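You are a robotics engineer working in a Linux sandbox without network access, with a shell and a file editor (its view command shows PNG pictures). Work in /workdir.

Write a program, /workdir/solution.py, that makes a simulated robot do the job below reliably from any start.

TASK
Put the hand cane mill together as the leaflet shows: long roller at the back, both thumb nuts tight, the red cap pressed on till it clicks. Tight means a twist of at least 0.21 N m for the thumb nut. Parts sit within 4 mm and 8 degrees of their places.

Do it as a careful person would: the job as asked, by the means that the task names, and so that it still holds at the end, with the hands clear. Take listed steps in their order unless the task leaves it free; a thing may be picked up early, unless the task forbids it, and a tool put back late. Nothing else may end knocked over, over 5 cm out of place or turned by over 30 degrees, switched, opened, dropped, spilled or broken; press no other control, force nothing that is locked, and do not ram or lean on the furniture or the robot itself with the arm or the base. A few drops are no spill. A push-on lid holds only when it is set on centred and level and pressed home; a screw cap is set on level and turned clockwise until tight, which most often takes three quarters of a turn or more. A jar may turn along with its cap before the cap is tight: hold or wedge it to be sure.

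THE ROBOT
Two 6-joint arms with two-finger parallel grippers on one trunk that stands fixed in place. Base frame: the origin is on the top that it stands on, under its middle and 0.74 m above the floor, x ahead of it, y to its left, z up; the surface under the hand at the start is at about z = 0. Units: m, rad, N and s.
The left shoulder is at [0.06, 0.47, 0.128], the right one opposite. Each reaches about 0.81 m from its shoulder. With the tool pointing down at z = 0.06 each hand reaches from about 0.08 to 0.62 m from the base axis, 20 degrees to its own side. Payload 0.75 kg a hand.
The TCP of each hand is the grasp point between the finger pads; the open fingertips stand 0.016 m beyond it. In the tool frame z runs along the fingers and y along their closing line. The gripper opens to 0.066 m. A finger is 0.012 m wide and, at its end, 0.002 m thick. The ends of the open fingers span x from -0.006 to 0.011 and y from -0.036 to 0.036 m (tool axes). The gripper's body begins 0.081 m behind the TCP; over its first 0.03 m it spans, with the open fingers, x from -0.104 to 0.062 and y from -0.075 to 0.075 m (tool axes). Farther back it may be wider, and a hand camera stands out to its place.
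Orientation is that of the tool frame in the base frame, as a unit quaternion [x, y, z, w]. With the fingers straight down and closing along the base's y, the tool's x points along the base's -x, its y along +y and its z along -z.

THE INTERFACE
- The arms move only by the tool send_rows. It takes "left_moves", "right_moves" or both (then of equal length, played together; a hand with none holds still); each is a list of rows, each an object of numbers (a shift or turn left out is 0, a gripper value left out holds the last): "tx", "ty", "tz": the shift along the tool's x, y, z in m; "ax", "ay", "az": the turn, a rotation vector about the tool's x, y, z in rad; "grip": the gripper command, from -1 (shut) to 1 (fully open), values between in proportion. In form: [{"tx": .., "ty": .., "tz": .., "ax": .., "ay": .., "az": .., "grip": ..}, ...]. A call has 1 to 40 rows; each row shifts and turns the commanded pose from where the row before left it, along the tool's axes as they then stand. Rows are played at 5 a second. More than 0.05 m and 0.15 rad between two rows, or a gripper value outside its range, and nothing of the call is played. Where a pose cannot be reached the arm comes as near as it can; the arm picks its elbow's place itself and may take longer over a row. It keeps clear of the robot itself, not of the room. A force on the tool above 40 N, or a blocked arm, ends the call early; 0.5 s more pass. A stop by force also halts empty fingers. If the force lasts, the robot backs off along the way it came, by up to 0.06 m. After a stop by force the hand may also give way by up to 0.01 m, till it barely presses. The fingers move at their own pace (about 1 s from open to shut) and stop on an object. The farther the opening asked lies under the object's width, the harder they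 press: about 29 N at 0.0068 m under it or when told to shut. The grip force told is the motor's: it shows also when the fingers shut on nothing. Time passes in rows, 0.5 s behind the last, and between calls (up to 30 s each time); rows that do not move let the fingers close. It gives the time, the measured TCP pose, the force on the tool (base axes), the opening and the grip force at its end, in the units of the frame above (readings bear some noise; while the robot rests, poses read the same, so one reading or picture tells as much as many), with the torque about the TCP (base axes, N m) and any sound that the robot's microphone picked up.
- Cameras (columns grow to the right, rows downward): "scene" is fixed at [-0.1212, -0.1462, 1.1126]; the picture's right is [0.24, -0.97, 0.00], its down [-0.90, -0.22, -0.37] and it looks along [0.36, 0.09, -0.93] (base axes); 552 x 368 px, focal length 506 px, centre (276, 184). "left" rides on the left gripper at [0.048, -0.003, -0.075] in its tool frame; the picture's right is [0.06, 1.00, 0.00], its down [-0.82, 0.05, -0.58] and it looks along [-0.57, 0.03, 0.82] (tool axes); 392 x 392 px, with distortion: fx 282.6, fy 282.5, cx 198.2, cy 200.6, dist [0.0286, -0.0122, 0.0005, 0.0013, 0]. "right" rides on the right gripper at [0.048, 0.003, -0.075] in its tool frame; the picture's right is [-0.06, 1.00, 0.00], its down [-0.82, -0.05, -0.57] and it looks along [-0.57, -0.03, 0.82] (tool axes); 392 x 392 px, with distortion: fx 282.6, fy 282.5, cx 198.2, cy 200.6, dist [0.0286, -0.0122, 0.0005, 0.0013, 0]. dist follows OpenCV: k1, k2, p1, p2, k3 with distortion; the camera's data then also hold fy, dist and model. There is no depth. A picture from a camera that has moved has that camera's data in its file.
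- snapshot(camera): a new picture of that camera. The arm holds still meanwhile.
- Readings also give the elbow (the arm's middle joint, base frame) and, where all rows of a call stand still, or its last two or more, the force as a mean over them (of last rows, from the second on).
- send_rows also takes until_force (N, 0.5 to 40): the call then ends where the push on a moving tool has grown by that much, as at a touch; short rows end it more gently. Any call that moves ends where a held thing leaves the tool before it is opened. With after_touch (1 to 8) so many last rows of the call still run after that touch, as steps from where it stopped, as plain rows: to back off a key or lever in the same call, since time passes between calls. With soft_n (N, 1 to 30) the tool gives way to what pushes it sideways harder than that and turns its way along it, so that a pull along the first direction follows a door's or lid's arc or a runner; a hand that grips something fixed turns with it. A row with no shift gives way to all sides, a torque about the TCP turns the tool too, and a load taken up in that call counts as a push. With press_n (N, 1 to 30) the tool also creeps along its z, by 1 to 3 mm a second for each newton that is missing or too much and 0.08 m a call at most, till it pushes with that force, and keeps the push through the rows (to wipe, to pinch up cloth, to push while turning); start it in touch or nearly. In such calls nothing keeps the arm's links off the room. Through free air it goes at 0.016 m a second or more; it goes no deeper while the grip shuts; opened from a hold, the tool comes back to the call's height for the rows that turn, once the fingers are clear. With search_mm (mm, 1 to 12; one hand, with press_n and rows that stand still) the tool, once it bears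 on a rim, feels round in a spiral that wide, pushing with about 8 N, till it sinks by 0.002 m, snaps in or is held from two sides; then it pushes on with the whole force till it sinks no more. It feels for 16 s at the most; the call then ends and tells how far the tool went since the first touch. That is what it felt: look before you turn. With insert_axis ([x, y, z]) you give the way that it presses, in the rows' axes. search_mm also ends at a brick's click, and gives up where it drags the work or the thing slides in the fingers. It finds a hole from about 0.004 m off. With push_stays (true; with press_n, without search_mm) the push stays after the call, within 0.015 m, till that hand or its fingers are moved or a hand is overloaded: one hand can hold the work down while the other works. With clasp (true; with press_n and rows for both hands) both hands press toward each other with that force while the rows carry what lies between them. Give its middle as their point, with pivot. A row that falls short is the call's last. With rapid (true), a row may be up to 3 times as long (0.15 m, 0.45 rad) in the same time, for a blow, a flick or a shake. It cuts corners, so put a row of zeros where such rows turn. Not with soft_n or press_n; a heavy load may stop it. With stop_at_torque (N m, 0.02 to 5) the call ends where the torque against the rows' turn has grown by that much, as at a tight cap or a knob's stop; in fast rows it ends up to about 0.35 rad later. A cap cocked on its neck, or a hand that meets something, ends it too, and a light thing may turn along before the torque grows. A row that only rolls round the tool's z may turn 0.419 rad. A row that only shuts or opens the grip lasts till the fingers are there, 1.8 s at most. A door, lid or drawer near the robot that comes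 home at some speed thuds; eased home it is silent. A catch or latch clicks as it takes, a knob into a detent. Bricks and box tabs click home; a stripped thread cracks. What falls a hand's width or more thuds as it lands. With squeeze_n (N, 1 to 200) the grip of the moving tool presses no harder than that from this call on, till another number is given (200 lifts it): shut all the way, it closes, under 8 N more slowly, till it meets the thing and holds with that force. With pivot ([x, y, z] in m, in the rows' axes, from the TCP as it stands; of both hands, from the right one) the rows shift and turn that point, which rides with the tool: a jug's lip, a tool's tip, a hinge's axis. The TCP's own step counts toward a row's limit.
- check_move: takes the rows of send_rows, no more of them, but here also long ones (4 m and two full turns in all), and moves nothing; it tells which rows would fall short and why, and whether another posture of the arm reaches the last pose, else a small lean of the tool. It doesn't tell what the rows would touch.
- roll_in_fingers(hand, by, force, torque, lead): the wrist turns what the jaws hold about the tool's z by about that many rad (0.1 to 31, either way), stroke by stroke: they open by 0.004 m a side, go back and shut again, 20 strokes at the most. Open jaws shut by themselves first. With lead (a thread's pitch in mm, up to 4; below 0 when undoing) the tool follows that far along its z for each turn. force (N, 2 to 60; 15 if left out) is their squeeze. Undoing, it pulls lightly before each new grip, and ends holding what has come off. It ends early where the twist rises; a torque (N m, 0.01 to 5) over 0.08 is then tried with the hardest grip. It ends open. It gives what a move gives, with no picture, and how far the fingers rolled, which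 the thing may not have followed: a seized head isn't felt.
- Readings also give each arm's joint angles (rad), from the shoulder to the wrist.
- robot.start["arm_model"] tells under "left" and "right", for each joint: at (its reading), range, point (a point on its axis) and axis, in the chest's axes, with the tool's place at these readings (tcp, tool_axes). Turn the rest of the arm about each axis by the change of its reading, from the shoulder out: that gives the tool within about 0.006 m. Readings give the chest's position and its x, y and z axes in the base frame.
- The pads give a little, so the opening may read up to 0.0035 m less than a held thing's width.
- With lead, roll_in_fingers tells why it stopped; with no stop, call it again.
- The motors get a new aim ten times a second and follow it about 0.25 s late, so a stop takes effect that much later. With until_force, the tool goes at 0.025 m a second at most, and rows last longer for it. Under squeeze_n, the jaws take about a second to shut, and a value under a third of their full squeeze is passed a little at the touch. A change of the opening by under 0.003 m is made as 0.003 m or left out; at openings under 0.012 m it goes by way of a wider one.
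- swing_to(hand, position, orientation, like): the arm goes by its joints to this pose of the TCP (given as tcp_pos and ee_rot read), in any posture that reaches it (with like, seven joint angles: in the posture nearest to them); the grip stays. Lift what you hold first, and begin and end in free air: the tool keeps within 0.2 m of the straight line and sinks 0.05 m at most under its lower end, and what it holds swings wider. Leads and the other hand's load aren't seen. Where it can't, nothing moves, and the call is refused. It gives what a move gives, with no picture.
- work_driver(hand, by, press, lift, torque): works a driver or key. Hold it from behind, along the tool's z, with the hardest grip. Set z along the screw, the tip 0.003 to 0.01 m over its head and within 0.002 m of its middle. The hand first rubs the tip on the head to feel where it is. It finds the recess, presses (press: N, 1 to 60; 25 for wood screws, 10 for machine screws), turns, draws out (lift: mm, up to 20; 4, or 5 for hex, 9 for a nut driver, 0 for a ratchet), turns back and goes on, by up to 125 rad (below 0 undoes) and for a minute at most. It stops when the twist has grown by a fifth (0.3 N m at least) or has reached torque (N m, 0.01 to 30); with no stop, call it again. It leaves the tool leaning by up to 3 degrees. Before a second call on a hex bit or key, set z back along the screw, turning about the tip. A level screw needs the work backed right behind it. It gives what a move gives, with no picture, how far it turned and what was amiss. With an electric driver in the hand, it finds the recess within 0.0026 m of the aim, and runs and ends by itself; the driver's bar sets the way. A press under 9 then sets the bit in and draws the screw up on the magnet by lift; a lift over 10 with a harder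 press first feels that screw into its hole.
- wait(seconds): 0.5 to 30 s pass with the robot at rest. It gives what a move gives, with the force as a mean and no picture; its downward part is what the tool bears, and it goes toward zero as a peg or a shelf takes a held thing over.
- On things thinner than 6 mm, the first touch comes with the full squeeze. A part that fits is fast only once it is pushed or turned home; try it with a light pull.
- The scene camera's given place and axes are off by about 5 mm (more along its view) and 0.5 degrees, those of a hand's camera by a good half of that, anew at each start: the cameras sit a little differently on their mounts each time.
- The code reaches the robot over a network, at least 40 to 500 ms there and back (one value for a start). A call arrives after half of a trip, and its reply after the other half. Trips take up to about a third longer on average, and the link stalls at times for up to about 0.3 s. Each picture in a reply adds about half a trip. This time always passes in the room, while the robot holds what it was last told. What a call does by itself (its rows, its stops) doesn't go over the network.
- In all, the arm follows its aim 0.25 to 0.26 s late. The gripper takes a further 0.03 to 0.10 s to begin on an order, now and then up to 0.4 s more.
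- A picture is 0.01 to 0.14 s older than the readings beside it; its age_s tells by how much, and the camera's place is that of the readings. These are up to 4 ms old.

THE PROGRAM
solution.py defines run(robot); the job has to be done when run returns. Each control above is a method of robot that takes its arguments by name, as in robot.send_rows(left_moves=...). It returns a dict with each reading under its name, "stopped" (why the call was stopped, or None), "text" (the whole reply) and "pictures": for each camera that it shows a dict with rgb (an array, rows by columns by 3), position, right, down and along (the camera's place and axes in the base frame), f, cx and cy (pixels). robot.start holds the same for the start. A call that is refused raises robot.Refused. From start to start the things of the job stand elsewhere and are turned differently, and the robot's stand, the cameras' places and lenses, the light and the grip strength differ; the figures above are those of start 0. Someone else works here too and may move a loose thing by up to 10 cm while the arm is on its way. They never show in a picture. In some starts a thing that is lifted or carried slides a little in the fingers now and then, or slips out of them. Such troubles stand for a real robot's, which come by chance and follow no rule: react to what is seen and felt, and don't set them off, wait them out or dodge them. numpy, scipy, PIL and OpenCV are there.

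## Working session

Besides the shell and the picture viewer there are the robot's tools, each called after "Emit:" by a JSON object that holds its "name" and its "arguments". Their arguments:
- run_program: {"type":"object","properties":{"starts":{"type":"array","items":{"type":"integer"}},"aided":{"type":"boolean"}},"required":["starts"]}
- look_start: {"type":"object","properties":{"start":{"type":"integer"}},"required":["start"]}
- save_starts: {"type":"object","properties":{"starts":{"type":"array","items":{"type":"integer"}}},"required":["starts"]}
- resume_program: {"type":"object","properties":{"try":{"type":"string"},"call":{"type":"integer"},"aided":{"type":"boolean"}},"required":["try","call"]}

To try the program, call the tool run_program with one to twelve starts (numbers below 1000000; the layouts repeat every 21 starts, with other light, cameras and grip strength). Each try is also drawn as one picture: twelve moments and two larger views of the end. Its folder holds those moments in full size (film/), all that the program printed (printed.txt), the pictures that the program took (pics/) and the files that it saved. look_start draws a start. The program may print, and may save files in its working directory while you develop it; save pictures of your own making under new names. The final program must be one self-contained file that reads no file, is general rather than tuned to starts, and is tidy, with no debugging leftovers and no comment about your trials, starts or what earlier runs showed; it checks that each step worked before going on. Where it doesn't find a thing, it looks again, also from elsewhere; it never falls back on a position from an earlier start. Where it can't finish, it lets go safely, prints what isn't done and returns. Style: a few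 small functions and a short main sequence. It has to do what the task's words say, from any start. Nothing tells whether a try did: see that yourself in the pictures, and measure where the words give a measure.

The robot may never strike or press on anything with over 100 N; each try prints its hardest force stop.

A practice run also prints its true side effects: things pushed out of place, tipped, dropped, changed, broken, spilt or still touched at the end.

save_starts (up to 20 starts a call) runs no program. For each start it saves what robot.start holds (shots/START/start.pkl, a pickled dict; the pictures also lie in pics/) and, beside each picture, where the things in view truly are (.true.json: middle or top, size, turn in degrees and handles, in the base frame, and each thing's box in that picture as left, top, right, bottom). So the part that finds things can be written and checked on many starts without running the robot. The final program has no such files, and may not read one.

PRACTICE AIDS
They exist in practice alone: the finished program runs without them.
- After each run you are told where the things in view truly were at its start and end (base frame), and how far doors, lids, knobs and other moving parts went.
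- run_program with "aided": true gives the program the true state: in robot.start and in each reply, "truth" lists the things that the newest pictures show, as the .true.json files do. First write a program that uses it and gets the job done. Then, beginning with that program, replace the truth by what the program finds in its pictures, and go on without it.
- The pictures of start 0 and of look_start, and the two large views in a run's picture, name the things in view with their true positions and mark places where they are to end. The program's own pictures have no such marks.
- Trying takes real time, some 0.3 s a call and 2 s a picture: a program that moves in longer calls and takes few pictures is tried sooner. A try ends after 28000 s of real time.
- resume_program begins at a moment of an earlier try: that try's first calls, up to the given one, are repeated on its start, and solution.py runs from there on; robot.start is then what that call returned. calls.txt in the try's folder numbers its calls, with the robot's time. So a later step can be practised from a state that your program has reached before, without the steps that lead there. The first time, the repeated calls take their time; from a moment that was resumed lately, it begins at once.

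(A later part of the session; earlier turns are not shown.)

```bash
cd /workdir && cat src/d_vision.py src/e_arm.py
```

```text
# ---------------------------------------------------------------- fitting shapes to pictures

Fit = namedtuple('Fit', 'pose quality count')


def camera_pose(picture):
    axes = np.array([picture['right'], picture['down'], picture['along']]).T
    return frame(np.array(picture['position']) * 1000, Rotation.from_matrix(axes).as_rotvec())


class View:
    """A picture, the pose of its camera, and the (shape, pose) pairs that may hide things in it."""

    def __init__(self, picture, camera, screens=()):
        self.image = picture['rgb'].astype(np.float32) / 255
        self.size = np.array(self.image.shape[1::-1])
        self.focal = np.array([picture['f'], picture.get('fy', picture['f'])])
        self.centre = np.array([picture['cx'], picture['cy']]) - 0.5
        self.dist = np.array(picture.get('dist', np.zeros(5)), float)
        self.camera, self.screens = camera, list(screens)

    def pixels(self, points):
        local = apply(inv(self.camera), points)
        x, y = np.moveaxis(local[..., :2] / np.maximum(local[..., 2:], 1), -1, 0)
        r2, (k1, k2, p1, p2, _) = np.minimum(x * x + y * y, 1.5), self.dist
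        gain = 1 + k1 * r2 + k2 * r2 * r2
        return np.stack([x * gain + 2 * p1 * x * y + p2 * (r2 + 2 * x * x),
                         y * gain + 2 * p2 * x * y + p1 * (r2 + 2 * y * y)], -1) * self.focal + self.centre

    def rays(self, pixels):
        flat = cv2.undistortPoints(((np.reshape(pixels, (-1, 1, 2)) - self.centre) / self.focal), np.eye(3), self.dist)
        return unit(np.c_[flat[:, 0], np.ones(len(flat))] @ self.camera[:3, :3].T)

    def sees(self, points, screens=()):
        eye, pixels = self.camera[:3, 3], self.pixels(points)
        seen = ((pixels > 2) & (pixels < self.size - 3)).all(1) & ((points - eye) @ self.camera[:3, 2] > 20)
        for shape, pose in [*self.screens, *screens]:
            back = inv(pose)
            seen[seen] = ~shape.hides(apply(back, eye), apply(back, points[seen] + 2 * unit(eye - points[seen])), 0.7)
        return seen

    def edges(self, shape, pose, screens=(), spacing=3):
        """The shape's visible edge points: places, inward directions, pixels, inward pixel normals, cues."""
        eye = self.camera[:3, 3]
        step = spacing * norm(apply(pose, shape.middle) - eye) / self.focal[0]
        points, along, cues = shape.outline(apply(inv(pose), eye), step)
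        points, along = apply(pose, points), along @ pose[:3, :3].T
        seen = self.sees(points, screens)
        points, along, cues = points[seen], along[seen], cues[seen]
        pixels = self.pixels(points)
        normals = unit(self.pixels(points + 0.1 * along) - pixels)[:, ::-1] * [1, -1]
        return points, unit(np.cross(along, points - eye)), pixels, normals, cues

    def sample(self, pixels):
        pixels = pixels.astype(np.float32)
        return cv2.remap(self.image, pixels[..., 0], pixels[..., 1], cv2.INTER_LINEAR, borderMode=cv2.BORDER_REPLICATE)

    def contrast(self, pixels, normals, cues, span):
        """The colour step of the right kind at each offset along the normals."""
        line = pixels[:, None] + np.arange(-span - 2, span + 3)[:, None] * normals[:, None]
        side = (normals[:, ::-1] * [1, -1])[:, None]
        colours = sum(self.sample(line + k * side) for k in (-1, 0, 1)) / 3
        steps = (colours[:, 2:] - colours[:, :-2]) / (colours.mean((1, 2)) + 0.1)[:, None, None]
        return np.where(cues[:, None] > 0, (steps * COLOUR_STEPS[cues][:, None]).sum(2).clip(0), norm(steps, axis=2))

    @cached_property
    def gradients(self):
        """The colour steps across columns and rows, relative to the brightness there."""
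        soft = cv2.GaussianBlur(self.image, (0, 0), 0.9)
        light = cv2.blur(self.image.mean(2), (7, 7))[..., None] + 0.1
        return [cv2.Sobel(soft, -1, *order, scale=0.25) / light for order in ((1, 0), (0, 1))]

    def support(self, pixels, normals, cues):
        """From 0 to 1, how clearly the picture has edges of the given kinds and directions at the pixels."""
        x, y = np.moveaxis(pixels.astype(np.float32), -1, 0)
        by_x, by_y = (cv2.remap(image, x, y, cv2.INTER_LINEAR) for image in self.gradients)
        nx, ny = normals.astype(np.float32).T[..., None]
        across, along = by_x * nx + by_y * ny, by_y * nx - by_x * ny
        step = np.where(cues > 0, np.einsum('nkc,kc->nk', across, COLOUR_STEPS[cues]), length(across))
        return np.tanh(8 * (step - length(along)).clip(0))

    def nearest_edges(self, pixels, normals, cues, span):
        """Offsets of the likeliest edges along the normals, and weights from 0 to 1."""
        contrast = self.contrast(pixels, normals, cues, span)
        a, b, c = contrast[:, :-2], contrast[:, 1:-1], contrast[:, 2:]
        offsets = np.arange(-span, span + 1) + np.clip(0.5 * (a - c) / np.minimum(a - 2 * b + c, -1e-6), -0.5, 0.5)
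        strength = b * ((b >= a) & (b > c))
        best = np.arange(len(b)), (np.sqrt(strength) * np.exp(-0.8 * (offsets / span) ** 2)).argmax(1)
        return offsets[best], np.clip((strength[best] - 0.04) / 0.1, 0, 1)


def search(view, shape, pose, moves, count, screens=()):
    """The poses, among moves @ pose, at which the shape's outline meets the most edges."""
    points, _, _, normals, cues = view.edges(shape, pose, screens, 5)
    if len(points) < 8:
        return [pose]
    moved = points @ moves[:, :3, :3].transpose(0, 2, 1) + moves[:, None, :3, 3]
    scores = view.support(view.pixels(moved), normals, cues).mean(1)
    return moves[np.argsort(-scores)[:count]] @ pose


def slide(view, shape, pose, span, screens=()):
    """Shifts the pose across the picture to where its outline meets the most edges."""
    points, _, pixels, normals, cues = view.edges(shape, pose, screens, 4)
    if len(points) < 10:
        return pose
    reach = int(1.42 * span) + 1
    support = cv2.GaussianBlur(np.tanh(5 * view.contrast(pixels, normals, cues, reach)), (7, 1), 1)
    shifts = np.mgrid[-span:span + 1, -span:span + 1].reshape(2, -1).T
    columns = np.round(normals @ shifts.T).astype(int) + reach + 1
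    score = np.take_along_axis(support, columns, 1).mean(0) - 0.03 * (norm(shifts, axis=1) / span) ** 2
    was, now = view.rays([pixels.mean(0), pixels.mean(0) + shifts[score.argmax()]])
    return frame((now - was) * norm(points.mean(0) - view.camera[:3, 3])) @ pose


def fit(views, shape, guess, sigma, about=None, start=None, spans=(5, 3, 2, 2), screens=()):
    """Fits a shape's edges to the views. The guess holds within sigma (three shifts and turns of frame about)."""
    about = frame(guess[:3, 3]) if about is None else about
    grip, pose = inv(guess) @ about, guess if start is None else start
    prior = np.diag(1 / np.array(sigma, float) ** 2)
    for span in spans:
        here, rows = pose @ grip, []
        for view in views:
            points, inward, pixels, normals, cues = view.edges(shape, pose, screens)
            if len(points):
                offsets, weights = view.nearest_edges(pixels, normals, cues, span)
                gain = ((view.pixels(points + 0.1 * inward) - pixels) * normals).sum(1) / 0.1
                pull = gain[:, None] * inward @ here[:3, :3]
                rows.append(np.c_[pull, np.cross(apply(inv(here), points), pull), offsets, weights, 0.6 + 0.2 * abs(gain)])
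        if sum(map(len, rows)) < 10:
            return Fit(pose, 0, 0)
        rows, step = np.vstack(rows), np.zeros(6)
        slopes, (offsets, weights, slack) = rows[:, :6], rows[:, 6:].T
        for scale in np.array([0.6, 0.35, 0.25, 0.25]) * span:
            trust = 0.25 * weights / (scale + (offsets - slopes @ step) ** 2 / scale) ** 2
            step = np.linalg.solve(slopes.T @ (trust[:, None] * slopes) + prior,
                                   slopes.T @ (trust * offsets) - prior @ gap(about, here))
        pose = here @ nudge(step) @ inv(grip)
    return Fit(pose, np.mean(weights * (abs(offsets - slopes @ step) < slack)), len(rows))


# ---------------------------------------------------------------- arms

LINKS = np.array([[0, 0, 0], [60, 0, 300], [0, 0, 300], [0, 0, 0], [0, 0, 0], [0, 0, 200]])
AXES = np.eye(3)[[2, 1, 1, 2, 1, 2]]
LOWEST = np.array([-2.9, -1.7, 0.42, -2.9, 0.3, -2.9])
HIGHEST = np.array([2.9, 1.15, 2.95, 2.9, 2.14, 2.9])
OPEN = 66


class Arm:
    """One arm. Its poses are true ones; the offsets of its joint readings and their friction are allowed for."""

    def __init__(self, robot, side):
        self.robot, self.side = robot, side
        self.shoulder = np.array([60, 470 if side == 'left' else -470, 128])
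        self.zero, self.way = np.zeros(6), np.ones(6)
        self.read(robot.start)
        self.aim, self.drift = self.pose, np.zeros(6)
        self.mount = inv(self.pose) @ camera_pose(robot.start['pictures'][side])
        self.held = self.grasp = self.first_grasp = None

    def chain(self, angles):
        """The frames of the six joints, and of the tool."""
        poses = [frame(self.shoulder)]
        for angle, axis, link in zip(angles, AXES, LINKS):
            poses.append(poses[-1] @ frame(turn=axis * angle))
            poses[-1][:3, 3] += poses[-1][:3, :3] @ link
        return poses

    def forward(self, angles):
        return self.chain(angles)[-1]

    def solve(self, pose):
        """Joint angles for a tool pose, elbow up; None beyond the arm's length."""
        wrist = pose[:3, 3] - LINKS[5, 2] * pose[:3, 2] - self.shoulder
        upper, fore, kink = norm(LINKS[1]), LINKS[2, 2], np.arctan2(LINKS[1, 0], LINKS[1, 2])
        cosine = (wrist @ wrist - upper ** 2 - fore ** 2) / (2 * upper * fore)
        if abs(cosine) > 1:
            return None
        bend, waist = np.arccos(cosine), np.arctan2(wrist[1], wrist[0])
        lift = np.arctan2(norm(wrist[:2]), wrist[2]) - np.arctan2(fore * np.sin(bend), upper + fore * cosine) - kink
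        rest = inv(spin(waist) @ frame(turn=(0, lift + bend + kink, 0))) @ pose
        return np.array([waist, lift, bend + kink, np.arctan2(rest[1, 2], rest[0, 2]), tilt_of(rest),
                         np.arctan2(rest[2, 1], -rest[2, 0])])

    def base_room(self, pose):
        """How far the hand is from the zone round the arm's own base that the robot keeps it out of."""
        points = apply(pose, [(0, 39, -94), (0, -39, -94), (0, 31, -33), (0, -31, -33)]) - [*self.shoulder[:2], 52]
        return (norm(np.maximum(points, [-np.inf, -np.inf, 0]), axis=1) - [152, 152, 142, 142]).min()

    def reaches(self, pose, margin=0):
        angles = self.solve(pose)
        return (angles is not None and ((angles > LOWEST + margin) & (angles < HIGHEST - margin)).all()
                and self.base_room(pose) > 0)

    @property
    def joints(self):
        return self.angles + self.zero

    @property
    def pose(self):
        return self.forward(self.joints)

    @property
    def load(self):
        """The pose of the thing in the fingers."""
        return self.pose @ self.grasp

    def read(self, reply):
        pose = frame(np.array(reply[self.side + '_tcp_pos']) * 1000,
                     Rotation.from_quat(reply[self.side + '_ee_rot']).as_rotvec())
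        self.angles = self.solve(pose)
        self.width = reply[self.side + '_grip_width'] * 1000
        self.reply = reply

    def lag(self, angles, way):
        """How far each joint's aim must lead the joint to move it the given way, against weight and friction."""
        poses = self.chain(angles)
        elbow, wrist, tool = (apply(inv(poses[1]), poses[k][:3, 3])[0] / 1000 for k in (2, 3, 6))
        load = 0.9 * elbow + wrist + 0.5 * tool
        sag = np.array([0, -23 * load, -16 * (wrist + 0.5 * tool - 1.5 * elbow), 0, -20 * (tool - wrist), 0])
        friction = np.array([2.3, 4 + 12 * abs(load), 8, 4, 4.5, 3])
        return (sag + way * friction) / 1000 + self.drift

    def send(self, aims, **options):
        """Plays rows through the given aims of the tool. False if the robot stopped short."""
        rows = []
        for aim in aims:
            step = gap(self.aim, aim) * [.001, .001, .001, 1, 1, 1]
            rows.append(dict(zip(('tx', 'ty', 'tz', 'ax', 'ay', 'az'), map(float, step))))
            self.aim = aim
        for first in range(0, len(rows), 40):
            self.read(self.robot.send_rows(**{self.side + '_moves': rows[first:first + 40]}, **options))
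            if self.reply['stopped'] or 'out of reach' in self.reply['text']:
                self.rezero()
                return False
        return True

    def rezero(self):
        """Gives the robot a known aim that leaves the arm where it is."""
        self.aim, self.drift = self.forward(self.angles + self.lag(self.angles, 0) - self.drift), np.zeros(6)
        self.read(self.robot.swing_to(hand=self.side, position=(self.aim[:3, 3] / 1000).tolist(),
                                      orientation=Rotation.from_matrix(self.aim[:3, :3]).as_quat().tolist(),
                                      like=self.reply[self.side + '_joint angles']))

    def follow(self, path, pace=30, free=True):
        """Moves through joint angles at about pace mm a row. In free air it learns from where it ends."""
        here, lead, aims = self.joints, self.solve(self.aim) - self.angles, []
        moved = np.zeros(6, bool)
        for there in path:
            change = there - here
            rows = int(max(norm(gap(self.forward(here), self.forward(there))[:3]) / pace,
                           abs(change).sum() / (0.004 * pace))) + 1
            turning = (change * self.way > 4e-4) | (abs(change) > 15e-4)
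            moved |= turning
            self.way = np.where(turning, np.sign(change), self.way)
            for k in range(1, rows + 1):
                angles = np.where(moved, here + change * k / rows - self.zero, self.angles)
                aims.append(self.forward(angles + np.where(moved, self.lag(angles, self.way), lead)))
            here = there
        done = self.send(aims + 2 * aims[-1:])
        if free and not done:
            raise Trouble('the %s arm stopped short' % self.side)
        if free:
            self.drift += 0.4 * moved * (self.solve(self.aim) - self.angles - self.lag(self.angles, self.way))

    def line(self, goal, start=None):
        """Joint angles along the straight way to a pose."""
        start = self.pose if start is None else start
        step = gap(start, goal)
        count = int(max(norm(step[:3]) / 15, norm(step[3:]) / 0.1)) + 1
        path = [self.solve(start @ nudge(step * k / count)) for k in range(1, count + 1)]
        if any(angles is None for angles in path):
            raise Trouble('a pose is out of reach')
        return path

    def move(self, goal, pace=8, free=True):
        self.follow(self.line(goal), pace, free)

    def grip(self, width, **options):
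        row = {'grip': float(np.clip(2 * width / OPEN - 1, -1, 1))}
        self.read(self.robot.send_rows(**{self.side + '_moves': [row]}, **options))

    def bodies(self, angles, width=None):
        """The arm's links and its load as (shape, pose)."""
        poses = self.chain(angles)
        parts = [(hand(round(width or self.width)), poses[6]), (UPPER_ARM, poses[2] @ frame(-LINKS[1])),
                 (FOREARM, poses[3] @ frame(-LINKS[2]))]
        return parts + [(self.held.shape, poses[6] @ self.grasp)] if self.held else parts

    def look(self):
        picture = self.robot.snapshot(camera=self.side)['pictures'][self.side]
        return View(picture, self.pose @ self.mount, [(Shape(*fingers(self.width)), self.pose)])
```

```bash
cd /workdir && cat src/f_bench.py src/g_plan.py src/h_hands.py
```

```text
# ---------------------------------------------------------------- the bench: what stands where, and moving over it

FIXTURES = [(Shape(rod((60, 0), (60, 75)), rod((35, 75), (35, 600))), frame()),
            *[(Shape(rod((105, 0), (105, 12)), rod((70, 12), (70, 150))), frame((60, y, 0))) for y in (-470, 470)]]


class Thing:
    def __init__(self, name, pose):
        self.name, self.shape, self.pose = name, SHAPES[name], pose
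        self.known = self.fitted = False

    @property
    def middle(self):
        return apply(self.pose, self.shape.middle)


class Bench:
    def __init__(self, robot):
        self.robot = robot
        self.arms = [Arm(robot, 'left'), Arm(robot, 'right')]
        self.things, self.foot = [], None

    def other(self, arm):
        return self.arms[arm is self.arms[0]]

    def standing(self, *omit):
        """All things that no hand holds, as (shape, pose)."""
        omit += tuple(arm.held for arm in self.arms)
        return [(thing.shape, thing.pose) for thing in self.things if thing not in omit]

    def obstacles(self, arm, *omit):
        other = self.other(arm)
        return self.standing(*omit) + FIXTURES + other.bodies(other.joints)

    def room(self, arm, path, obstacles):
        """The least clearance on the way from where the arm is through a list of joint angles."""
        least = 30
        for a, b in zip([arm.joints, *path], path):
            for angles in np.linspace(a, b, int(abs(b - a) @ [30, 30, 20, 10, 10, 5]) + 2)[1:]:
                least = min(least, clearance(arm.bodies(angles), obstacles), arm.base_room(arm.forward(angles)) + 20)
        return least

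    def travel(self, arm, goal):
        """Takes the tool to a pose in free air, over whatever is in the way."""
        if not arm.reaches(goal):
            raise Trouble('a pose is out of reach')
        obstacles, end = self.obstacles(arm), arm.solve(goal)
        needed = min(20, *(clearance(arm.bodies(angles), obstacles) - 2 for angles in (arm.joints, end)))
        routes = [[end]] + [[raised(arm, arm.pose, z), raised(arm, goal, z), end] for z in (130, 190, 250, 320, 400)]
        for route in routes:
            if self.room(arm, route, obstacles) >= needed:
                return arm.follow(route, 25 if arm.held else 35)
        raise Trouble('no free way for the %s arm' % arm.side)

    def park(self, arm):
        side = np.sign(arm.shoulder[1])
        rest = frame((270, 540 * side, 310)) @ tool_axes(0.3 * side, 0)
        if norm(gap(arm.pose, rest)[:3]) > 30:
            self.travel(arm, rest)

    def mill(self, *omit):
        """The foot and what has been put on it, as one shape."""
        return merged([(thing.shape, inv(self.foot.pose) @ thing.pose) for thing in self.things
                       if (thing.fitted or thing is self.foot) and thing not in omit])

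    def move_mill(self, pose):
        shift = pose @ inv(self.foot.pose)
        for thing in self.things:
            if thing.fitted or thing is self.foot:
                thing.pose = shift @ thing.pose


def raised(arm, pose, z):
    """Joint angles that hold the tool at height z or more over a pose, drawn in as far as its reach asks."""
    pose = above(pose, max(0, z - pose[2, 3]))
    inward = unit((arm.shoulder - pose[:3, 3]) * [1, 1, 0])
    for pull in range(0, 300, 15):
        if arm.reaches(frame(pull * inward) @ pose):
            return arm.solve(frame(pull * inward) @ pose)
    return arm.solve(frame(arm.shoulder + [0, 0, z - 128] - 300 * inward) @ tool_axes(np.arctan2(*-inward[1::-1]), 0.3))


def bearing(arm, point):
    return np.arctan2(point[1] - arm.shoulder[1], point[0] - arm.shoulder[0])


def viewpoint(arm, target, distance, heading, slant):
    """The tool pose from which the hand's camera sees the target in the middle, looking slant off the vertical."""
    pose = tool_axes(heading, slant - 35 * DEG)
    camera = pose @ arm.mount
    return frame(target - distance * camera[:3, 2] - camera[:3, 3]) @ pose


# ---------------------------------------------------------------- calibration

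def calibrate_camera(arm):
    """Finds where the camera sits on the hand, from the fingertips in its picture."""
    view = arm.look()
    view.screens = []
    tips = Shape(*fingers(arm.width, FINGER[:2]))
    found = fit([view], tips, arm.pose, [3, 3, 4, .004, .004, .004], view.camera, spans=(30, 15, 6, 3, 2, 2))
    arm.mount = inv(found.pose) @ view.camera
    return found.quality


def varied_viewpoints(bench, arm, target, count):
    """Free poses for looking at a point, with joint angles as unlike each other as can be."""
    goals = [viewpoint(arm, target, distance, bearing(arm, target) + aside, slant) for distance, aside, slant in
             itertools.product((220, 280, 340), (0, -.6, .6, -1.3, 1.3), (.6, .3, .9))]
    goals = [goal for goal in goals if arm.reaches(goal) and goal[2, 3] > 150
             and clearance(arm.bodies(arm.solve(goal)), bench.obstacles(arm)) > 25]
    angles, chosen = np.array([arm.solve(goal) for goal in goals]) * [2, 1, 1, 1, 1, .3], [0]
    while len(chosen) < min(count, len(goals)):
        chosen.append(norm(angles[:, None] - angles[chosen], axis=2).min(1).argmax())
    return [goals[i] for i in sorted(chosen, key=lambda i: angles[i, 5])]


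def calibrate_joints(bench):
    """Finds the offsets of the joint readings, and the foot's place, from several views of the foot."""
    foot, sights = bench.foot, []
    for arm in bench.arms:
        guess = foot.pose
        for goal in varied_viewpoints(bench, arm, apply(foot.pose, (0, 0, FLOOR)), 6):
            bench.travel(arm, goal)
            view = arm.look()
            found = fit([view], foot.shape, guess, [15, 15, 15, .05, .05, .08], start=slide(view, foot.shape, guess, 40),
                        spans=(12, 8, 5, 3, 2, 2))
            if found.quality > 0.45:
                sights.append((arm, arm.angles, inv(view.camera) @ found.pose))
        bench.park(arm)

    def misfit(values):
        place, zeros = spin(values[2], (*values[:2], 0)), dict(zip(bench.arms, values[3:].reshape(2, 6)))
        errors = [gap(place, arm.forward(angles + zeros[arm]) @ arm.mount @ seen) / [.6, .6, 1, .004, .004, .003]
                  for arm, angles, seen in sights]
        return np.concatenate([*errors, values[3:] / 0.04])

    values = least_squares(misfit, np.r_[foot.pose[:2, 3], yaw_of(foot.pose), np.zeros(12)], loss='soft_l1',
                           x_scale='jac').x
    foot.pose = spin(values[2], (*values[:2], 0))
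    for arm, zero in zip(bench.arms, values[3:].reshape(2, 6)):
        arm.zero = zero
    return values, misfit(values)[:-12].reshape(-1, 6) * [.6, .6, 1, 4, 4, 3]


# ---------------------------------------------------------------- choosing an arm and a grip

PAD = np.array([3, 0, 13])
Plan = namedtuple('Plan', 'cost arm grasp seat')


def grips(thing, coaxial):
    """Tool poses that hold an upright thing; if coaxial, with the tool's axis on its own."""
    hold, leans = HOLDS[thing.name], [0] if coaxial else np.radians([0, 12, 24, 36, 45, -12, -24, -36])
    for lean, heading in itertools.product(leans, range(0, 360, hold.flats or 15)):
        height = hold.tips + 3.1 * np.cos(lean) + 5 * np.sin(abs(lean))
        yield thing.pose @ frame((0, 0, height)) @ tool_axes(heading * DEG, lean) @ frame(-PAD * [not coaxial, 1, 1])


def effort(arm, pose, rise, width, obstacles):
    """How awkward it is to work at a tool pose and rise from it; infinite if that can't be done."""
    poses = [pose, above(pose, rise)]
    if not all(arm.reaches(pose, 0.08) for pose in poses):
        return np.inf
    angles = [arm.solve(pose) for pose in poses]
    room = min(clearance(arm.bodies(joints, width), obstacles) for joints in angles)
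    if room < 1.5:
        return np.inf
    return ((np.pi - tilt_of(pose)) / (15 * DEG) + 8 * max(0, 1.0 - angles[1][2]) + 0.4 * abs(angles[0][5])
            + 30 / (room + 3) + 0.4 * max(0, 18 - arm.base_room(pose)))


def opening(thing):
    return min(OPEN, HOLDS[thing.name].width + 14)


def plan_move(bench, thing, seats, rise, arms, coaxial=False):
    """The least awkward way to take a thing and bring it to one of the seats, or None."""
    best, obstacles = Plan(np.inf, None, None, None), bench.standing(thing) + FIXTURES
    for arm in arms:
        known = {}
        for grip in grips(thing, coaxial):
            taking, grasp = effort(arm, grip, 50, opening(thing), obstacles), inv(grip) @ thing.pose
            for seat in seats if taking < best.cost else ():
                pose = seat @ inv(grasp)
                key = tuple(np.round(pose[:3] * [20, 20, 20, .3]).ravel())
                if key not in known:
                    known[key] = effort(arm, pose, rise, min(OPEN, HOLDS[thing.name].width + 8), obstacles)
                best = min(best, Plan(taking + 1.5 * known[key], arm, grasp, seat), key=lambda plan: plan.cost)
    return best


def turns(pose, step, end=360):
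    return [pose @ spin(angle * DEG) for angle in np.arange(0, end, step)]


def free_spots(bench, thing):
    """Free places on the table, those that both arms reach best first."""
    spots = np.mgrid[60:480:20, -300:301:20, :1].reshape(3, -1).T
    room = np.min([shape.distance(apply(inv(pose), spots + [0, 0, z])) for z in (5, 20)
                   for shape, pose in bench.standing(thing) + FIXTURES], 0) - norm(thing.shape.points[:, :2], axis=1).max()
    reach = np.max([norm(spots[:, :2] - arm.shoulder[:2], axis=1) for arm in bench.arms], 0)
    order = np.argsort(np.maximum(reach, 500) - 1.5 * np.minimum(room, 60))
    return spots[order[room[order] > 20]]


# ---------------------------------------------------------------- looking closely

def sight(bench, arm, thing, span, sigma):
    """Corrects a loose thing's pose from a new picture; False if it isn't there."""
    view, screens = arm.look(), bench.standing(thing)
    flats = HOLDS[thing.name].flats
    guesses = turns(thing.pose, 7.5 if flats == 30 else 15, 90) if flats in (30, 90) and not thing.known else [thing.pose]
    found = max((fit([view], thing.shape, guess, sigma, start=slide(view, thing.shape, guess, span, screens), screens=screens)
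                 for guess in guesses), key=lambda found: found.quality)
    if found.quality > 0.25:
        thing.pose, thing.known = found.pose, True
    return found.quality > 0.25


SLIDES = np.array([nudge((x, 0, z, 0, swing * DEG, 0)) for x in range(-5, 6) for z in np.arange(-4.5, 17, 1.5)
                   for swing in np.arange(-6, 6.1, 1.5)])


def check_load(bench, arm, view):
    """Corrects where the thing sits in the fingers, in which it may slide and swing."""
    thing, pad, screens = arm.held, arm.pose @ frame(PAD), bench.standing()
    if arm.width < HOLDS[thing.name].width - 6:
        raise Trouble('the %s left the fingers' % thing.name)

    def refine(guess):
        return fit([view], thing.shape, guess, (1.2, .3, 1.2, .01, .03, .03), pad, spans=(4, 3, 2, 2), screens=screens)

    def merit(other):
        change = gap(pad, other.pose @ inv(found.pose) @ pad)
        return other.quality - 0.003 * norm(change[:3]) - 0.005 * norm(change[3:]) / DEG

    found = refine(arm.pose @ arm.first_grasp)
    if found.quality < 0.6:
        hinges = [pad @ frame(turn=(0, swing * DEG, 0)) for swing in (0, -13, 13, -26, 26)]
        other = max((refine(guess) for hinge in hinges for guess in
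                     search(view, thing.shape, hinge @ inv(pad) @ arm.load, hinge @ SLIDES @ inv(hinge), 3, screens)), key=merit)
        log('  alt', round(found.quality, 2), round(other.quality, 2), gap(pad, other.pose @ inv(found.pose) @ pad) / [1, 1, 1, DEG, DEG, DEG])
        if merit(other) > found.quality + 0.06:
            found, arm.first_grasp = other, inv(arm.pose) @ other.pose
    arm.grasp = inv(arm.pose) @ found.pose
    log('LOAD', thing.name, round(found.quality, 2), gap(frame(PAD), arm.grasp @ inv(arm.planned) @ frame(PAD)) / [1, 1, 1, DEG, DEG, DEG], round(arm.width, 1))


def check_mill(bench, arm, view, span=10):
    screens = [(thing.shape, thing.pose) for thing in bench.things if not thing.fitted and thing not in (bench.foot, arm.held)]
    screens += [(arm.held.shape, arm.load)] if arm.held else []
    mill, pose = bench.mill(), bench.foot.pose
    found = fit([view], mill, pose, (2, 2, 1.5, .008, .008, .008), start=slide(view, mill, pose, span, screens), screens=screens)
    if found.quality > 0.3:
        bench.move_mill(found.pose)
    return found.quality > 0.3


def check_shaft(bench, arm, view, roller):
    """Corrects the turn and the lean of a roller that stands in its bush."""
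    screens = bench.standing(roller) + ([(arm.held.shape, arm.load)] if arm.held else [])
    found = max((fit([view], roller.shape, roller.pose @ spin(turn), (.3, .3, .3, .008, .008, .15), screens=screens)
                 for turn in np.radians([0, -15, 15])), key=lambda found: found.quality)
    if found.count > 25 and found.quality > 0.3:
        roller.pose = found.pose


# ---------------------------------------------------------------- taking and placing

def take(bench, thing, seats, rise, arms=None, upright=False):
    """Takes a thing with a grip that suits one of the seats, and returns the plan."""
    for _ in range(4):
        plan, before = plan_move(bench, thing, seats(), rise, arms or bench.arms, upright), thing.pose
        if not plan.arm:
            raise Trouble('no way to take the %s to its place' % thing.name)
        arm = plan.arm
        log('PLAN', thing.name, arm.side, round(plan.cost, 1), 'lean', round(180 - tilt_of(plan.grasp) / DEG))
        bench.park(bench.other(arm))
        arm.grip(min(OPEN, opening(thing) + 20))
        bench.travel(arm, above(thing.pose @ inv(plan.grasp), 50))
        if not sight(bench, arm, thing, 25, (6, 6, 1.5, .012, .012, .1)):
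            raise Trouble('the %s is not where it was' % thing.name)
        change = gap(before, thing.pose)
        if norm(change[:3]) < 10 and abs(change[5]) < 5 * DEG:
            break
    arm.grip(opening(thing))
    for height, pace, sigma in ((thing.shape.height - HOLDS[thing.name].tips + 8, 10, 2), (0, 4, 1)):
        arm.move(above(thing.pose @ inv(plan.grasp), min(height, 40)), pace)
        if not sight(bench, arm, thing, 8, (sigma, sigma, 1.2, .007, .007, .04)):
            arm.move(above(arm.pose, 50 - height))
            raise Trouble('the %s is not where it was' % thing.name)
    for _ in range(3):
        miss = gap(frame(PAD), inv(arm.pose) @ thing.pose @ inv(plan.grasp) @ frame(PAD))
        log('miss', miss / [1, 1, 1, DEG, DEG, DEG])
        if norm(miss[:3]) < 1.3:
            break
        arm.move(thing.pose @ inv(plan.grasp), 2)
    miss *= [1, 0, 1, 0, 1, HOLDS[thing.name].flats < 90]
    arm.grasp = arm.first_grasp = frame(PAD) @ nudge(miss) @ frame(-PAD) @ plan.grasp
    arm.planned = plan.grasp
    arm.held = thing
    arm.grip(0)
    arm.move(above(arm.pose, 40), 6)
    check_load(bench, arm, arm.look())
    return plan


def let_go(bench, arm):
    thing = arm.held
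    thing.pose = arm.load
    arm.grip(min(OPEN, HOLDS[thing.name].width + 8))
    arm.held = None
    arm.move(above(arm.pose, thing.shape.height - HOLDS[thing.name].tips + 15), 5, free=False)


def bring(arm, seat, offset, pace, free=True):
    """Moves the load to an offset from its seat, given in the seat's axes, and tells where it got to."""
    arm.move(seat @ nudge(offset) @ inv(arm.grasp), pace, free)
    return gap(seat, arm.load)


def watch(bench, arm, place):
    """Looks at the load and at the mill, and tells where the load is from its place."""
    view = arm.look()
    check_mill(bench, arm, view)
    check_load(bench, arm, view)
    log('SEEN', gap(bench.foot.pose @ place, arm.load) / [1, 1, 1, DEG, DEG, DEG])
    return gap(bench.foot.pose @ place, arm.load)


def hover(arm, seat, spot, free):
    for _ in range(3):
        at = bring(arm, seat, (*spot, 0, 0, 0), 3, free)
        log('  over', np.array(spot), at / [1, 1, 1, DEG, DEG, DEG])
        if norm(at[:2] - spot[:2]) < 0.8:
            break
    return at


def descend(arm, seat, at, ledges):
    """Lowers the load till it stands, in short steps where it may catch."""
    track, height, stride = at[:2], at[2], 24
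    while height > -6:
        before, near = at[2], [ledge for ledge in (*ledges, 0) if ledge < height + 5]
        height = max([height - stride] + [min(ledge + 2, height - 3) for ledge in near])
        at = bring(arm, seat, (*track, height, 0, 0, 0), 3, free=False)
        log('  down', round(height, 1), at / [1, 1, 1, DEG, DEG, DEG], arm.reply[arm.side + '_contact_force'])
        if at[2] - height > (3 if before - at[2] < 0.8 else 7):
            break
        stride = 3 if at[2] - height > 2 else 24
    return at


def insert(bench, arm, place, ledges, depth=4):
    """Works the load down to within depth of its place on the foot, pecking where it catches on a ledge."""
    bench.travel(arm, above(bench.foot.pose @ place, ledges[0] + 12) @ inv(arm.grasp))
    watch(bench, arm, place)
    height, lead = ledges[0] + 3, np.zeros(2)
    for peck in range(24):
        seat = bench.foot.pose @ place
        aside = 0.45 * np.sqrt(max(0, peck - 1)) * np.array([np.cos(2.4 * peck), np.sin(2.4 * peck)])
        start = hover(arm, seat, (*aside + lead, height), height > ledges[0])
        end = descend(arm, seat, start, ledges)
        at = watch(bench, arm, place)
        if at[2] < depth:
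            log('  IN pecks', peck + 1)
            return at
        lead = np.clip(0.7 * lead + 0.3 * (start - end)[:2], -1.5, 1.5)
        height = at[2] + 3
        arm.move(above(arm.pose, 3), 3, free=False)
    raise Trouble('the %s does not go in' % arm.held.name)
```

```bash
cd /workdir && cat solution.py dev/lib.py dev/proto.py dev/proto2.py dev/l.sh dev/d.sh dev/lay.py dev/plantest.py; ls runs shots | head -80
```

```text
import sys; sys.path.insert(0,'/workdir/dev')
from proto2 import *
def rows(a,R,**k):
    for r in R: a.aim=a.aim@nudge([0,0,r.get('tz',0)*1000,0,0,r.get('az',0)])
    a.read(a.robot.send_rows(**{a.side+'_moves':R},**k)); r=a.reply
    log('  rows',len(R),r['stopped'],'q6',round(a.angles[5],3),'aim',round(a.solve(a.aim)[5],3),'F',r[a.side+'_contact_force'],'T',r[a.side+'_torque'],'w',round(a.width,1),r[a.side+'_grip_force'],'p',a.pose[:3,3],r['time_s'])
    if r['stopped']: a.rezero()
    return r['stopped']
def roll(by,step=0.41):
    n=int(abs(by)/step)+1; return [{'az':float(by/n)} for _ in range(n)]
G=lambda w:{'grip':float(2*w/66-1)}
def nut(b,stud):
    t=loose(b,'nut'); a,place,at=place_part(b,t,rounds(b,(*stud,107)),[14,7],11.5,upright=True); seat=b.foot.pose@place
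    a.rezero(); total=0
    rows(a,[{'tz':0.003}]*1)
    while total<30:
        by=min(2.75-a.angles[5],30.01-total); q=a.angles[5]; st=rows(a,roll(by),stop_at_torque=0.15); total+=a.angles[5]-q
        a.look(); log('total',total,tr('nut')[0])
        rows(a,[G(41),{'tz':float(by/6283*1.25)},{}]+roll(-2.75-a.angles[5])+[{},G(28),{},{}])
        if st: break
    rows(a,[G(0)])
    step=0.4
    for k in range(40):
        if a.angles[5]>2.4: rows(a,[G(41),{},{}]+roll(-2.75-a.angles[5])+[{},G(0),{},{}])
        q=a.angles[5]; st=rows(a,roll(step,0.1),stop_at_torque=0.3); total+=a.angles[5]-q; tz=abs(a.reply['right_torque'][2])
        if tz>0.08 or st: step=0.05; a.look(); log('total',total,tr('nut')[0])
        if tz>0.5: break
    done(b,a,place)
def run(robot):
    b=restore(robot,'/workdir/dev/s2_plate.pkl')
    b.things=[t for t in b.things if 'roller' not in t.name]
    try:
        nut(b,STUDS[1])
    finally: times()
import glob,os,sys
for f in sorted(glob.glob('/workdir/src/[a-z]_*.py')):
    exec(compile(open(f).read(),f,'exec'),globals())
import json,pickle,time
from mont import mont
np.set_printoptions(precision=2,suppress=True,linewidth=200)
def cam_of(p):
    U,_,V=np.linalg.svd(np.array([p['right'],p['down'],p['along']]).T); T=frame(np.array(p['position'])*1000); T[:3,:3]=U@V; return T
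def load_pic(path):
    d=json.load(open(path[:-4]+'.json')); d['rgb']=cv2.imread(path)[:,:,::-1].copy(); return d
def load(path):
    d=load_pic(path); return View(d,cam_of(d))
COLS=((0,255,255),(255,0,255),(255,255,0),(0,0,255),(0,255,0),(255,128,0))
def overlay(view,items,scale=2,screens=(),text='',normals=False):
    im=cv2.resize((view.image[:,:,::-1]*255).astype(np.uint8),None,fx=scale,fy=scale,interpolation=cv2.INTER_CUBIC)
    for k,(shape,pose) in enumerate(items):
        _,_,px,n,c=view.edges(shape,pose,[s for s in screens if s[0] is not shape],4)
        for (u,v),m in zip(px,n):
            p=(int((u+.5)*scale),int((v+.5)*scale)); cv2.circle(im,p,1 if scale>=2 else 0,COLS[k%6],-1)
            if normals: cv2.line(im,p,(int(p[0]+6*m[0]),int(p[1]+6*m[1])),COLS[k%6])
    if im.shape[0]==im.shape[1]: im=im[::-1,::-1].copy()
    if text: cv2.putText(im,text,(4,14),0,0.5,(0,255,255),1)
    return im
def sheet(ims,cols=4,scale=1.0,out='/tmp/a.png'): mont(ims,out,cols,scale,flip=False)
NAMES={'mill foot':'foot','strainer cup':'cup','bearing plate':'plate','thumb nut':'nut','crank cap':'cap'}
def truth_pose(t):
    n=NAMES.get(t['name'],t['name'])
    if n not in SHAPES: return n,None
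    c=np.array(t['centre'])*1000; sh=SHAPES[n]; R=spin(t['yaw']*DEG)
    mid={'foot':np.array([0,-8,60.5])}.get(n,sh.middle)
    if t['tilt']>45: R=R@frame(turn=(0,np.pi/2,0))
    T=frame(c-R[:3,:3]@mid)@R
    if t['tilt']<5 and abs(T[2,3])<1.5: T[2,3]=0
    return n,T
def truth_things(bench,truth):
    for t in (truth['things'] if isinstance(truth,dict) else truth):
        n,T=truth_pose(t)
        if T is not None and not any(o.name==n and norm(o.pose[:3,3]-T[:3,3])<15 for o in bench.things):
            bench.things.append(Thing(n,T))
            if n=='foot': bench.foot=bench.things[-1]
DBG={'n':0,'on':False,'calls':0}
def name_of(shape): return next((k for k,v in SHAPES.items() if v is shape),'?')
def dbg(view,items,text,screens=()):
    if not DBG['on']: return
    os.makedirs('dbg',exist_ok=True); DBG['n']+=1
    cv2.imwrite(f"dbg/{DBG['n']:04d}.jpg",overlay(view,items,2,screens,f"{DBG['n']} c{DBG['calls']} {text}"))
_fit=fit
def fit(views,shape,guess,sigma,*a,**k):
    r=_fit(views,shape,guess,sigma,*a,**k)
    if DBG['on']:
        dbg(views[-1],[(shape,r.pose)],f'{name_of(shape)} q{r.quality:.2f} n{r.count}',k.get('screens',()))
        log(f"   #{DBG['n']} fit {name_of(shape)} q{r.quality:.2f} n{r.count} d",r.pose[:3,3]-guess[:3,3],gap(guess,r.pose)[3:]/DEG)
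    return r
def log(*a):
    with open('log.txt','a') as f: print(f"c{DBG['calls']}",*a,file=f)
TIMES={}; T0=time.time()
def times(): print('wall',round(time.time()-T0),'cpu',round(time.process_time()),{k:(n,round(t)) for k,(n,t) in TIMES.items()})
class Spy:
    def __init__(s,robot): s.r=robot; s.start=robot.start; s.Refused=robot.Refused; DBG['on']=True
    def __getattr__(s,name):
        def call(**k):
            t0=time.time(); r=getattr(s.r,name)(**k); DBG['calls']+=1; e=TIMES.setdefault(name,[0,0]); e[0]+=1; e[1]+=time.time()-t0
            if r.get('truth'): DBG['truth']=r['truth']
            with open('calls.pkl','ab') as f: pickle.dump((name,k,{a:b for a,b in r.items() if a!='pictures'}),f)
            extra=[l for l in r['text'].split('\n') if not l.startswith(('stops so far','left_','right_','time_s','chest','left joints','right joints'))]
            if extra and name!='snapshot': log('   ROBOT',name,' / '.join(extra)[:600])
            return r
        return call
_follow=Arm.follow
def follow(self,path,pace=30,free=True):
    a0=self.angles.copy(); aim0=self.solve(self.aim); _follow(self,path,pace,free)
    with open('moves.pkl','ab') as f: pickle.dump(dict(side=self.side,a0=a0,aim0=aim0,goal=path[-1]-self.zero,a=self.angles.copy(),aim=self.solve(self.aim),way=self.way.copy(),free=free,pace=pace,held=self.held and self.held.name,call=DBG['calls']),f)
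Arm.follow=follow

def pack(view): return dict(rgb=(view.image*255+.5).astype(np.uint8),f=view.focal[0],fy=view.focal[1],cx=view.centre[0]+.5,cy=view.centre[1]+.5,dist=view.dist),view.camera
_check_load=check_load
def check_load(bench,arm,view):
    with open('loads.pkl','ab') as f: pickle.dump(dict(view=pack(view),pose=arm.pose,width=arm.width,grasp=arm.grasp,first=arm.first_grasp,name=arm.held.name,things=[(t.name,t.pose,t.fitted) for t in bench.things if t is not arm.held],call=DBG['calls']),f)
    on=DBG['on']; DBG['on']=False
    try: r=_check_load(bench,arm,view)
    finally: DBG['on']=on
    dbg(view,[(arm.held.shape,arm.load)],'load '+arm.held.name,bench.standing()); log(f"   #{DBG['n']} load"); return r
from lib import *
def setup(robot):
    robot=Spy(robot); b=Bench(robot); truth_things(b,robot.start['truth'])
    DBG['on']=False
    for a in b.arms: calibrate_camera(a); a.rezero()
    for a in b.arms: b.park(a)
    calibrate_joints(b); DBG['on']=True
    return b
def state(b,path):
    pickle.dump(([(a.zero,a.mount,None,a.aim,a.drift,a.way,a.grasp,b.things.index(a.held) if a.held else None) for a in b.arms],[(t.name,t.pose,t.fitted) for t in b.things]),open(path,'wb'))
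    log('STATE',path)
def restore(robot,path):
    A,T=pickle.load(open(path,'rb')); st=robot.start
    st['pictures']={s:dict(position=[0,0,0],right=[1,0,0],down=[0,1,0],along=[0,0,1]) for s in('left','right')}
    robot=Spy(robot); robot.start=st; b=Bench(robot)
    for n,p,f in T: t=Thing(n,p); t.fitted=f; b.things.append(t)
    b.foot=next(t for t in b.things if t.name=='foot')
    for a,v in zip(b.arms,A):
        a.zero,a.mount,a.told_mount,a.aim,a.drift,a.way,a.grasp,h=v; a.held=None if h is None else b.things[h]; a.first_grasp=a.planned=a.grasp
    return b
def near(b,name,p): return min((t for t in b.things if t.name==name),key=lambda t:norm(t.middle[:2]-p))

def truth_rel(b,t):
    T=DBG['truth']; T=T['things'] if isinstance(T,dict) else T
    f=[x for x in T if x['name']=='mill foot']
    c=[x for x in T if NAMES.get(x['name'],x['name'])==t.name or x['name']==t.name]
    if not f or not c: return None
    F=truth_pose(f[0])[1]; x=min(c,key=lambda x:norm(np.array(x['centre'])*1000-t.middle))
    return apply(inv(F),np.array(x['centre'])*1000)-[0,0,t.shape.middle[2]],'yaw',x['yaw']-f[0]['yaw'],'tilt',x['tilt']
def refresh(b,t):
    T=DBG['truth']; T=T['things'] if isinstance(T,dict) else T
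    t.pose=min((p for n,p in map(truth_pose,T) if n==t.name),key=lambda p:norm(p[:3,3]-t.pose[:3,3])); log('moved',t.pose[:3,3])
def step(b,name,place,ledges,yawstep=15,push=8,base=None,t=None):
    base=base or b.foot
    t=t or min((t for t in b.things if t.name==name and not t.fitted),key=lambda t:norm(t.middle-b.foot.middle)); log('=====',name,t.pose[:3,3])
    seats=lambda: turns(base.pose@place if yawstep>15 else base.pose@place@spin(yaw_of(inv(base.pose)@t.pose)),yawstep)
    try: plan=take(b,t,seats,ledges[0]+15)
    except Trouble as e:
        log('TROUBLE',e)
        if 'not where' not in str(e): raise
        b.robot.snapshot(camera='scene'); refresh(b,t); plan=take(b,t,seats,ledges[0]+15)
    a=plan.arm; place=inv(base.pose)@plan.seat if yawstep<=15 else min(turns(place,yawstep),key=lambda p:norm(gap(base.pose@p,plan.seat)[3:]))
    if yawstep<=15: place=frame(locals()['seats']()[0][:3,3]*0+ (inv(base.pose)@seats()[0])[:3,3])@spin(yaw_of(place))
    insert(b,a,base,place,ledges,push); return t,a,base.pose@place
def finish(b,t,a,seat):
    let_go(b,a); v=a.look(); t.pose=seat; check_mill(b,a,v); t.fitted=True
    log('RESULT',t.name,truth_rel(b,t)); print(t.name,truth_rel(b,t),DBG['calls'])
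def extras2(b): b.things+=[Thing('rack',spin(92*DEG,(396,331,0))),Thing('leaflet',spin(-1.6*DEG,(532,99,0))),Thing('cap',frame((264,502,0))),Thing('nut',frame((96,-287,0)))]
from proto import *
import traceback
def tr(name,near=None):
    T=DBG['truth']; T=T['things'] if isinstance(T,dict) else T
    f=[x for x in T if x['name']=='mill foot']
    if not f: return None
    F=truth_pose(f[0])[1]
    return [(apply(inv(F),np.array(x['centre'])*1000).round(1).tolist(),x['yaw']-f[0]['yaw'],x['tilt']) for x in T if NAMES.get(x['name'],x['name'])==name]
def say(r): log('  REPLY',r['stopped'],{k:v for k,v in r.items() if k not in('text','pictures','truth','stopped') and not k.startswith(('chest','stops')) and 'elbow' not in k and 'joint' not in k and 'rot' not in k})
def get(b,t,seats,rise,**k):
    try: return take(b,t,seats,rise,**k)
    except Trouble as e:
        log('TROUBLE',e)
        if 'not where' not in str(e): raise
        b.robot.snapshot(camera='scene'); refresh(b,t); return take(b,t,seats,rise,**k)
def set_down(b,arm,seat):
    b.travel(arm,above(seat,14)@inv(arm.grasp)); at=descend(arm,seat,gap(seat,arm.load),[0]); t=arm.held
    let_go(b,arm); t.pose=frame((0,0,-t.pose[2,3]))@t.pose; sight(b,arm,t,15,(3,3,1,.01,.01,.05))
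def ferry(b,t,seats,rise,**k):
    if plan_move(b,t,seats(),rise,b.arms,k.get('upright',False)).cost<20: return
    home=t.pose
    for spot in free_spots(b,t)[:40:3]:
        t.pose=spin(yaw_of(home),spot); onward=plan_move(b,t,seats(),rise,b.arms,k.get('upright',False)); t.pose=home
        log('spot',spot,onward.cost)
        if onward.cost<15: break
    plan=get(b,t,lambda:turns(spin(yaw_of(t.pose),spot),15),40); set_down(b,plan.arm,plan.seat)
def place_part(b,t,places,ledges,depth=4,**k):
    log('=====',t.name,t.pose[:3,3]); seats=lambda:[b.foot.pose@p for p in places(t)]
    ferry(b,t,seats,ledges[0]+15,**k); plan=get(b,t,seats,ledges[0]+15,**k); place=inv(b.foot.pose)@plan.seat
    return plan.arm,place,insert(b,plan.arm,place,ledges,depth)
def rounds(b,at): return lambda t: turns(spin(yaw_of(inv(b.foot.pose)@t.pose),at),15)
def done(b,a,place):
    t=a.held; let_go(b,a); v=a.look(); t.pose=b.foot.pose@place; check_mill(b,a,v); t.fitted=True; t.pose=b.foot.pose@place
    f=fit([v],t.shape,t.pose,(1.5,1.5,2,.02,.02,.06),screens=b.standing(t))
    log('RESULT',t.name,round(f.quality,2),gap(t.pose,f.pose)/[1,1,1,DEG,DEG,DEG],tr(t.name)); print(t.name,tr(t.name),DBG['calls'])
def loose(b,name): return min((t for t in b.things if t.name==name and not t.fitted),key=lambda t:norm(t.middle-b.foot.middle))
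def builtin(a,name,**k):
    r=getattr(a.robot,name)(**k); a.read(r); say(r); return r
#!/bin/bash
# last run's log: l.sh [grep -v pattern] [from-call]
cd /workdir; r=$(ls -d runs/* | tail -1); date +%H:%M; tail -${3:-12} $r/printed.txt | grep -v '^  File "<\|robot_link\|runpy\|\^\^'; grep -v "${1:-#}" $r/log.txt | awk -v n=${2:-0} '{c=substr($1,2)+0} c>=n' | tr -s ' ' | cut -c1-${W:-170}
#!/bin/bash
# usage: d.sh run cols scale n1 n2 ...  (a-b ranges allowed)
cd /workdir; python3 - "$@" 2>/dev/null <<'PY'
import sys,glob,cv2; sys.path.insert(0,'dev')
from mont import mont
r=sorted(glob.glob(f'runs/{sys.argv[1]}*'))[-1]; ns=[]
for a in sys.argv[4:]:
    p=a.split('-'); ns+=range(int(p[0]),int(p[-1])+1)
ims=[cv2.imread(f'{r}/dbg/{n:04d}.jpg') for n in ns]
mont([i for i in ims if i is not None],cols=int(sys.argv[2]),scale=float(sys.argv[3]),flip=False)
PY
import json,glob,pickle,numpy as np
SH={'L':np.array([0.06,0.47]),'R':np.array([0.06,-0.47])}
def things(s):
    out=[]
    fs=sorted(glob.glob(f'/workdir/shots/{s}/pics/*.true.json'),key=lambda f:'scene' not in f)
    for f in fs:
        for t in json.load(open(f))['things']:
            if not any(t['name']==o['name'] and np.linalg.norm(np.subtract(t['centre'],o['centre']))<0.005 for o in out): out.append(t)
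    return out
if __name__=='__main__':
  for s in range(20):
    T=things(s); f=[t for t in T if t['name']=='mill foot'][0]; c=np.array(f['centre'][:2])
    d={h:np.linalg.norm(c-SH[h]) for h in SH}
    st=pickle.load(open(f'shots/{s}/start.pkl','rb'))
    o=f"{s:2d} foot {c} {f['yaw']:.0f} L{d['L']:.2f} R{d['R']:.2f} |"
    for t in sorted(T,key=lambda t:t['name']):
        if t is f: continue
        p=np.array(t['centre'][:2]); e={h:np.linalg.norm(p-SH[h]) for h in SH}
        h=min(SH,key=lambda h:max(e[h],d[h])); m=max(e[h],d[h])
        o+=f" {t['name'].replace('short ','s').replace('long ','l').replace('strainer ','').replace('bearing ','').replace('thumb ','').replace('drive ','d')[:3]}{'*' if t['tilt']>20 else ''}{h}{e[h]*100:.0f}"
    print(o)
from lib import *
import lay
class Fake:
    def __init__(s,st): s.start=st
def bench_of(s):
    st=pickle.load(open(f'/workdir/shots/{s}/start.pkl','rb')); b=Bench(Fake(st)); truth_things(b,lay.things(s)); return b
STEPS=[('cup',CUP_SEAT,8,18,15)]+[('bush',p,12,14,15) for p in BEARINGS]+[('short roller',p,18.5,16,15) for p in BEARINGS[1:]]+[('long roller',BEARINGS[0],18.5,16,30)]+[('spacer',p,26,95,15) for p in STUDS]+[('plate',(0,PLATE_Y),95,63,360)]+[('nut',p,103,18,15) for p in STUDS]+[('gear',p,105,18,90) for p in BEARINGS[1:]]+[('drive gear',BEARINGS[0],105,53,90),('crank',BEARINGS[0],129,29,90),('cap',BEARINGS[0],146,12,15)]
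if __name__=='__main__':
  for s in range(20):
    b=bench_of(s); o=f'{s:2d}'; t0=time.time()
    for n,p,z,e,step in STEPS:
        ts=[t for t in b.things if t.name==n and not t.fitted]; seat=b.foot.pose@frame((*p,z))
        if not ts or tilt_of(ts[0].pose)>.5: 
            t=ts[0] if ts else Thing(n,seat); o+=' ----'
            if not ts: b.things.append(t)
        else:
            t=ts[0]; seats=turns(seat if step>15 else spin(yaw_of(t.pose),seat[:3,3]),step)
            pl=plan_move(b,t,seats,e+15,b.arms)
            o+=' '+(f'{pl.arm.side[0]}{(np.pi-tilt_of(pl.grasp))/DEG:02.0f}'+('!' if pl.cost>20 else '?' if pl.cost>13 else ' ') if pl.arm else 'XXXX')
        t.pose=seat; t.fitted=True
    print(o,round(time.time()-t0))
runs:
002_start20
003_start0
004_start0
005_start0
006_start10
006_start12
006_start2
006_start4
007_start0
007_start13
007_start8
008_start2
009_start2
010_start2
011_start2
012_start2
013_start2
013_start4
014_start2
015_start2
016_start2
017_start2
018_start2
019_start2
020_start2
021_start2
022_start2
023_start2
024_start2
025_start2
026_start2

shots:
0
1
10
11
12
13
14
15
16
17
18
19
2
3
4
5
6
7
8
9
```

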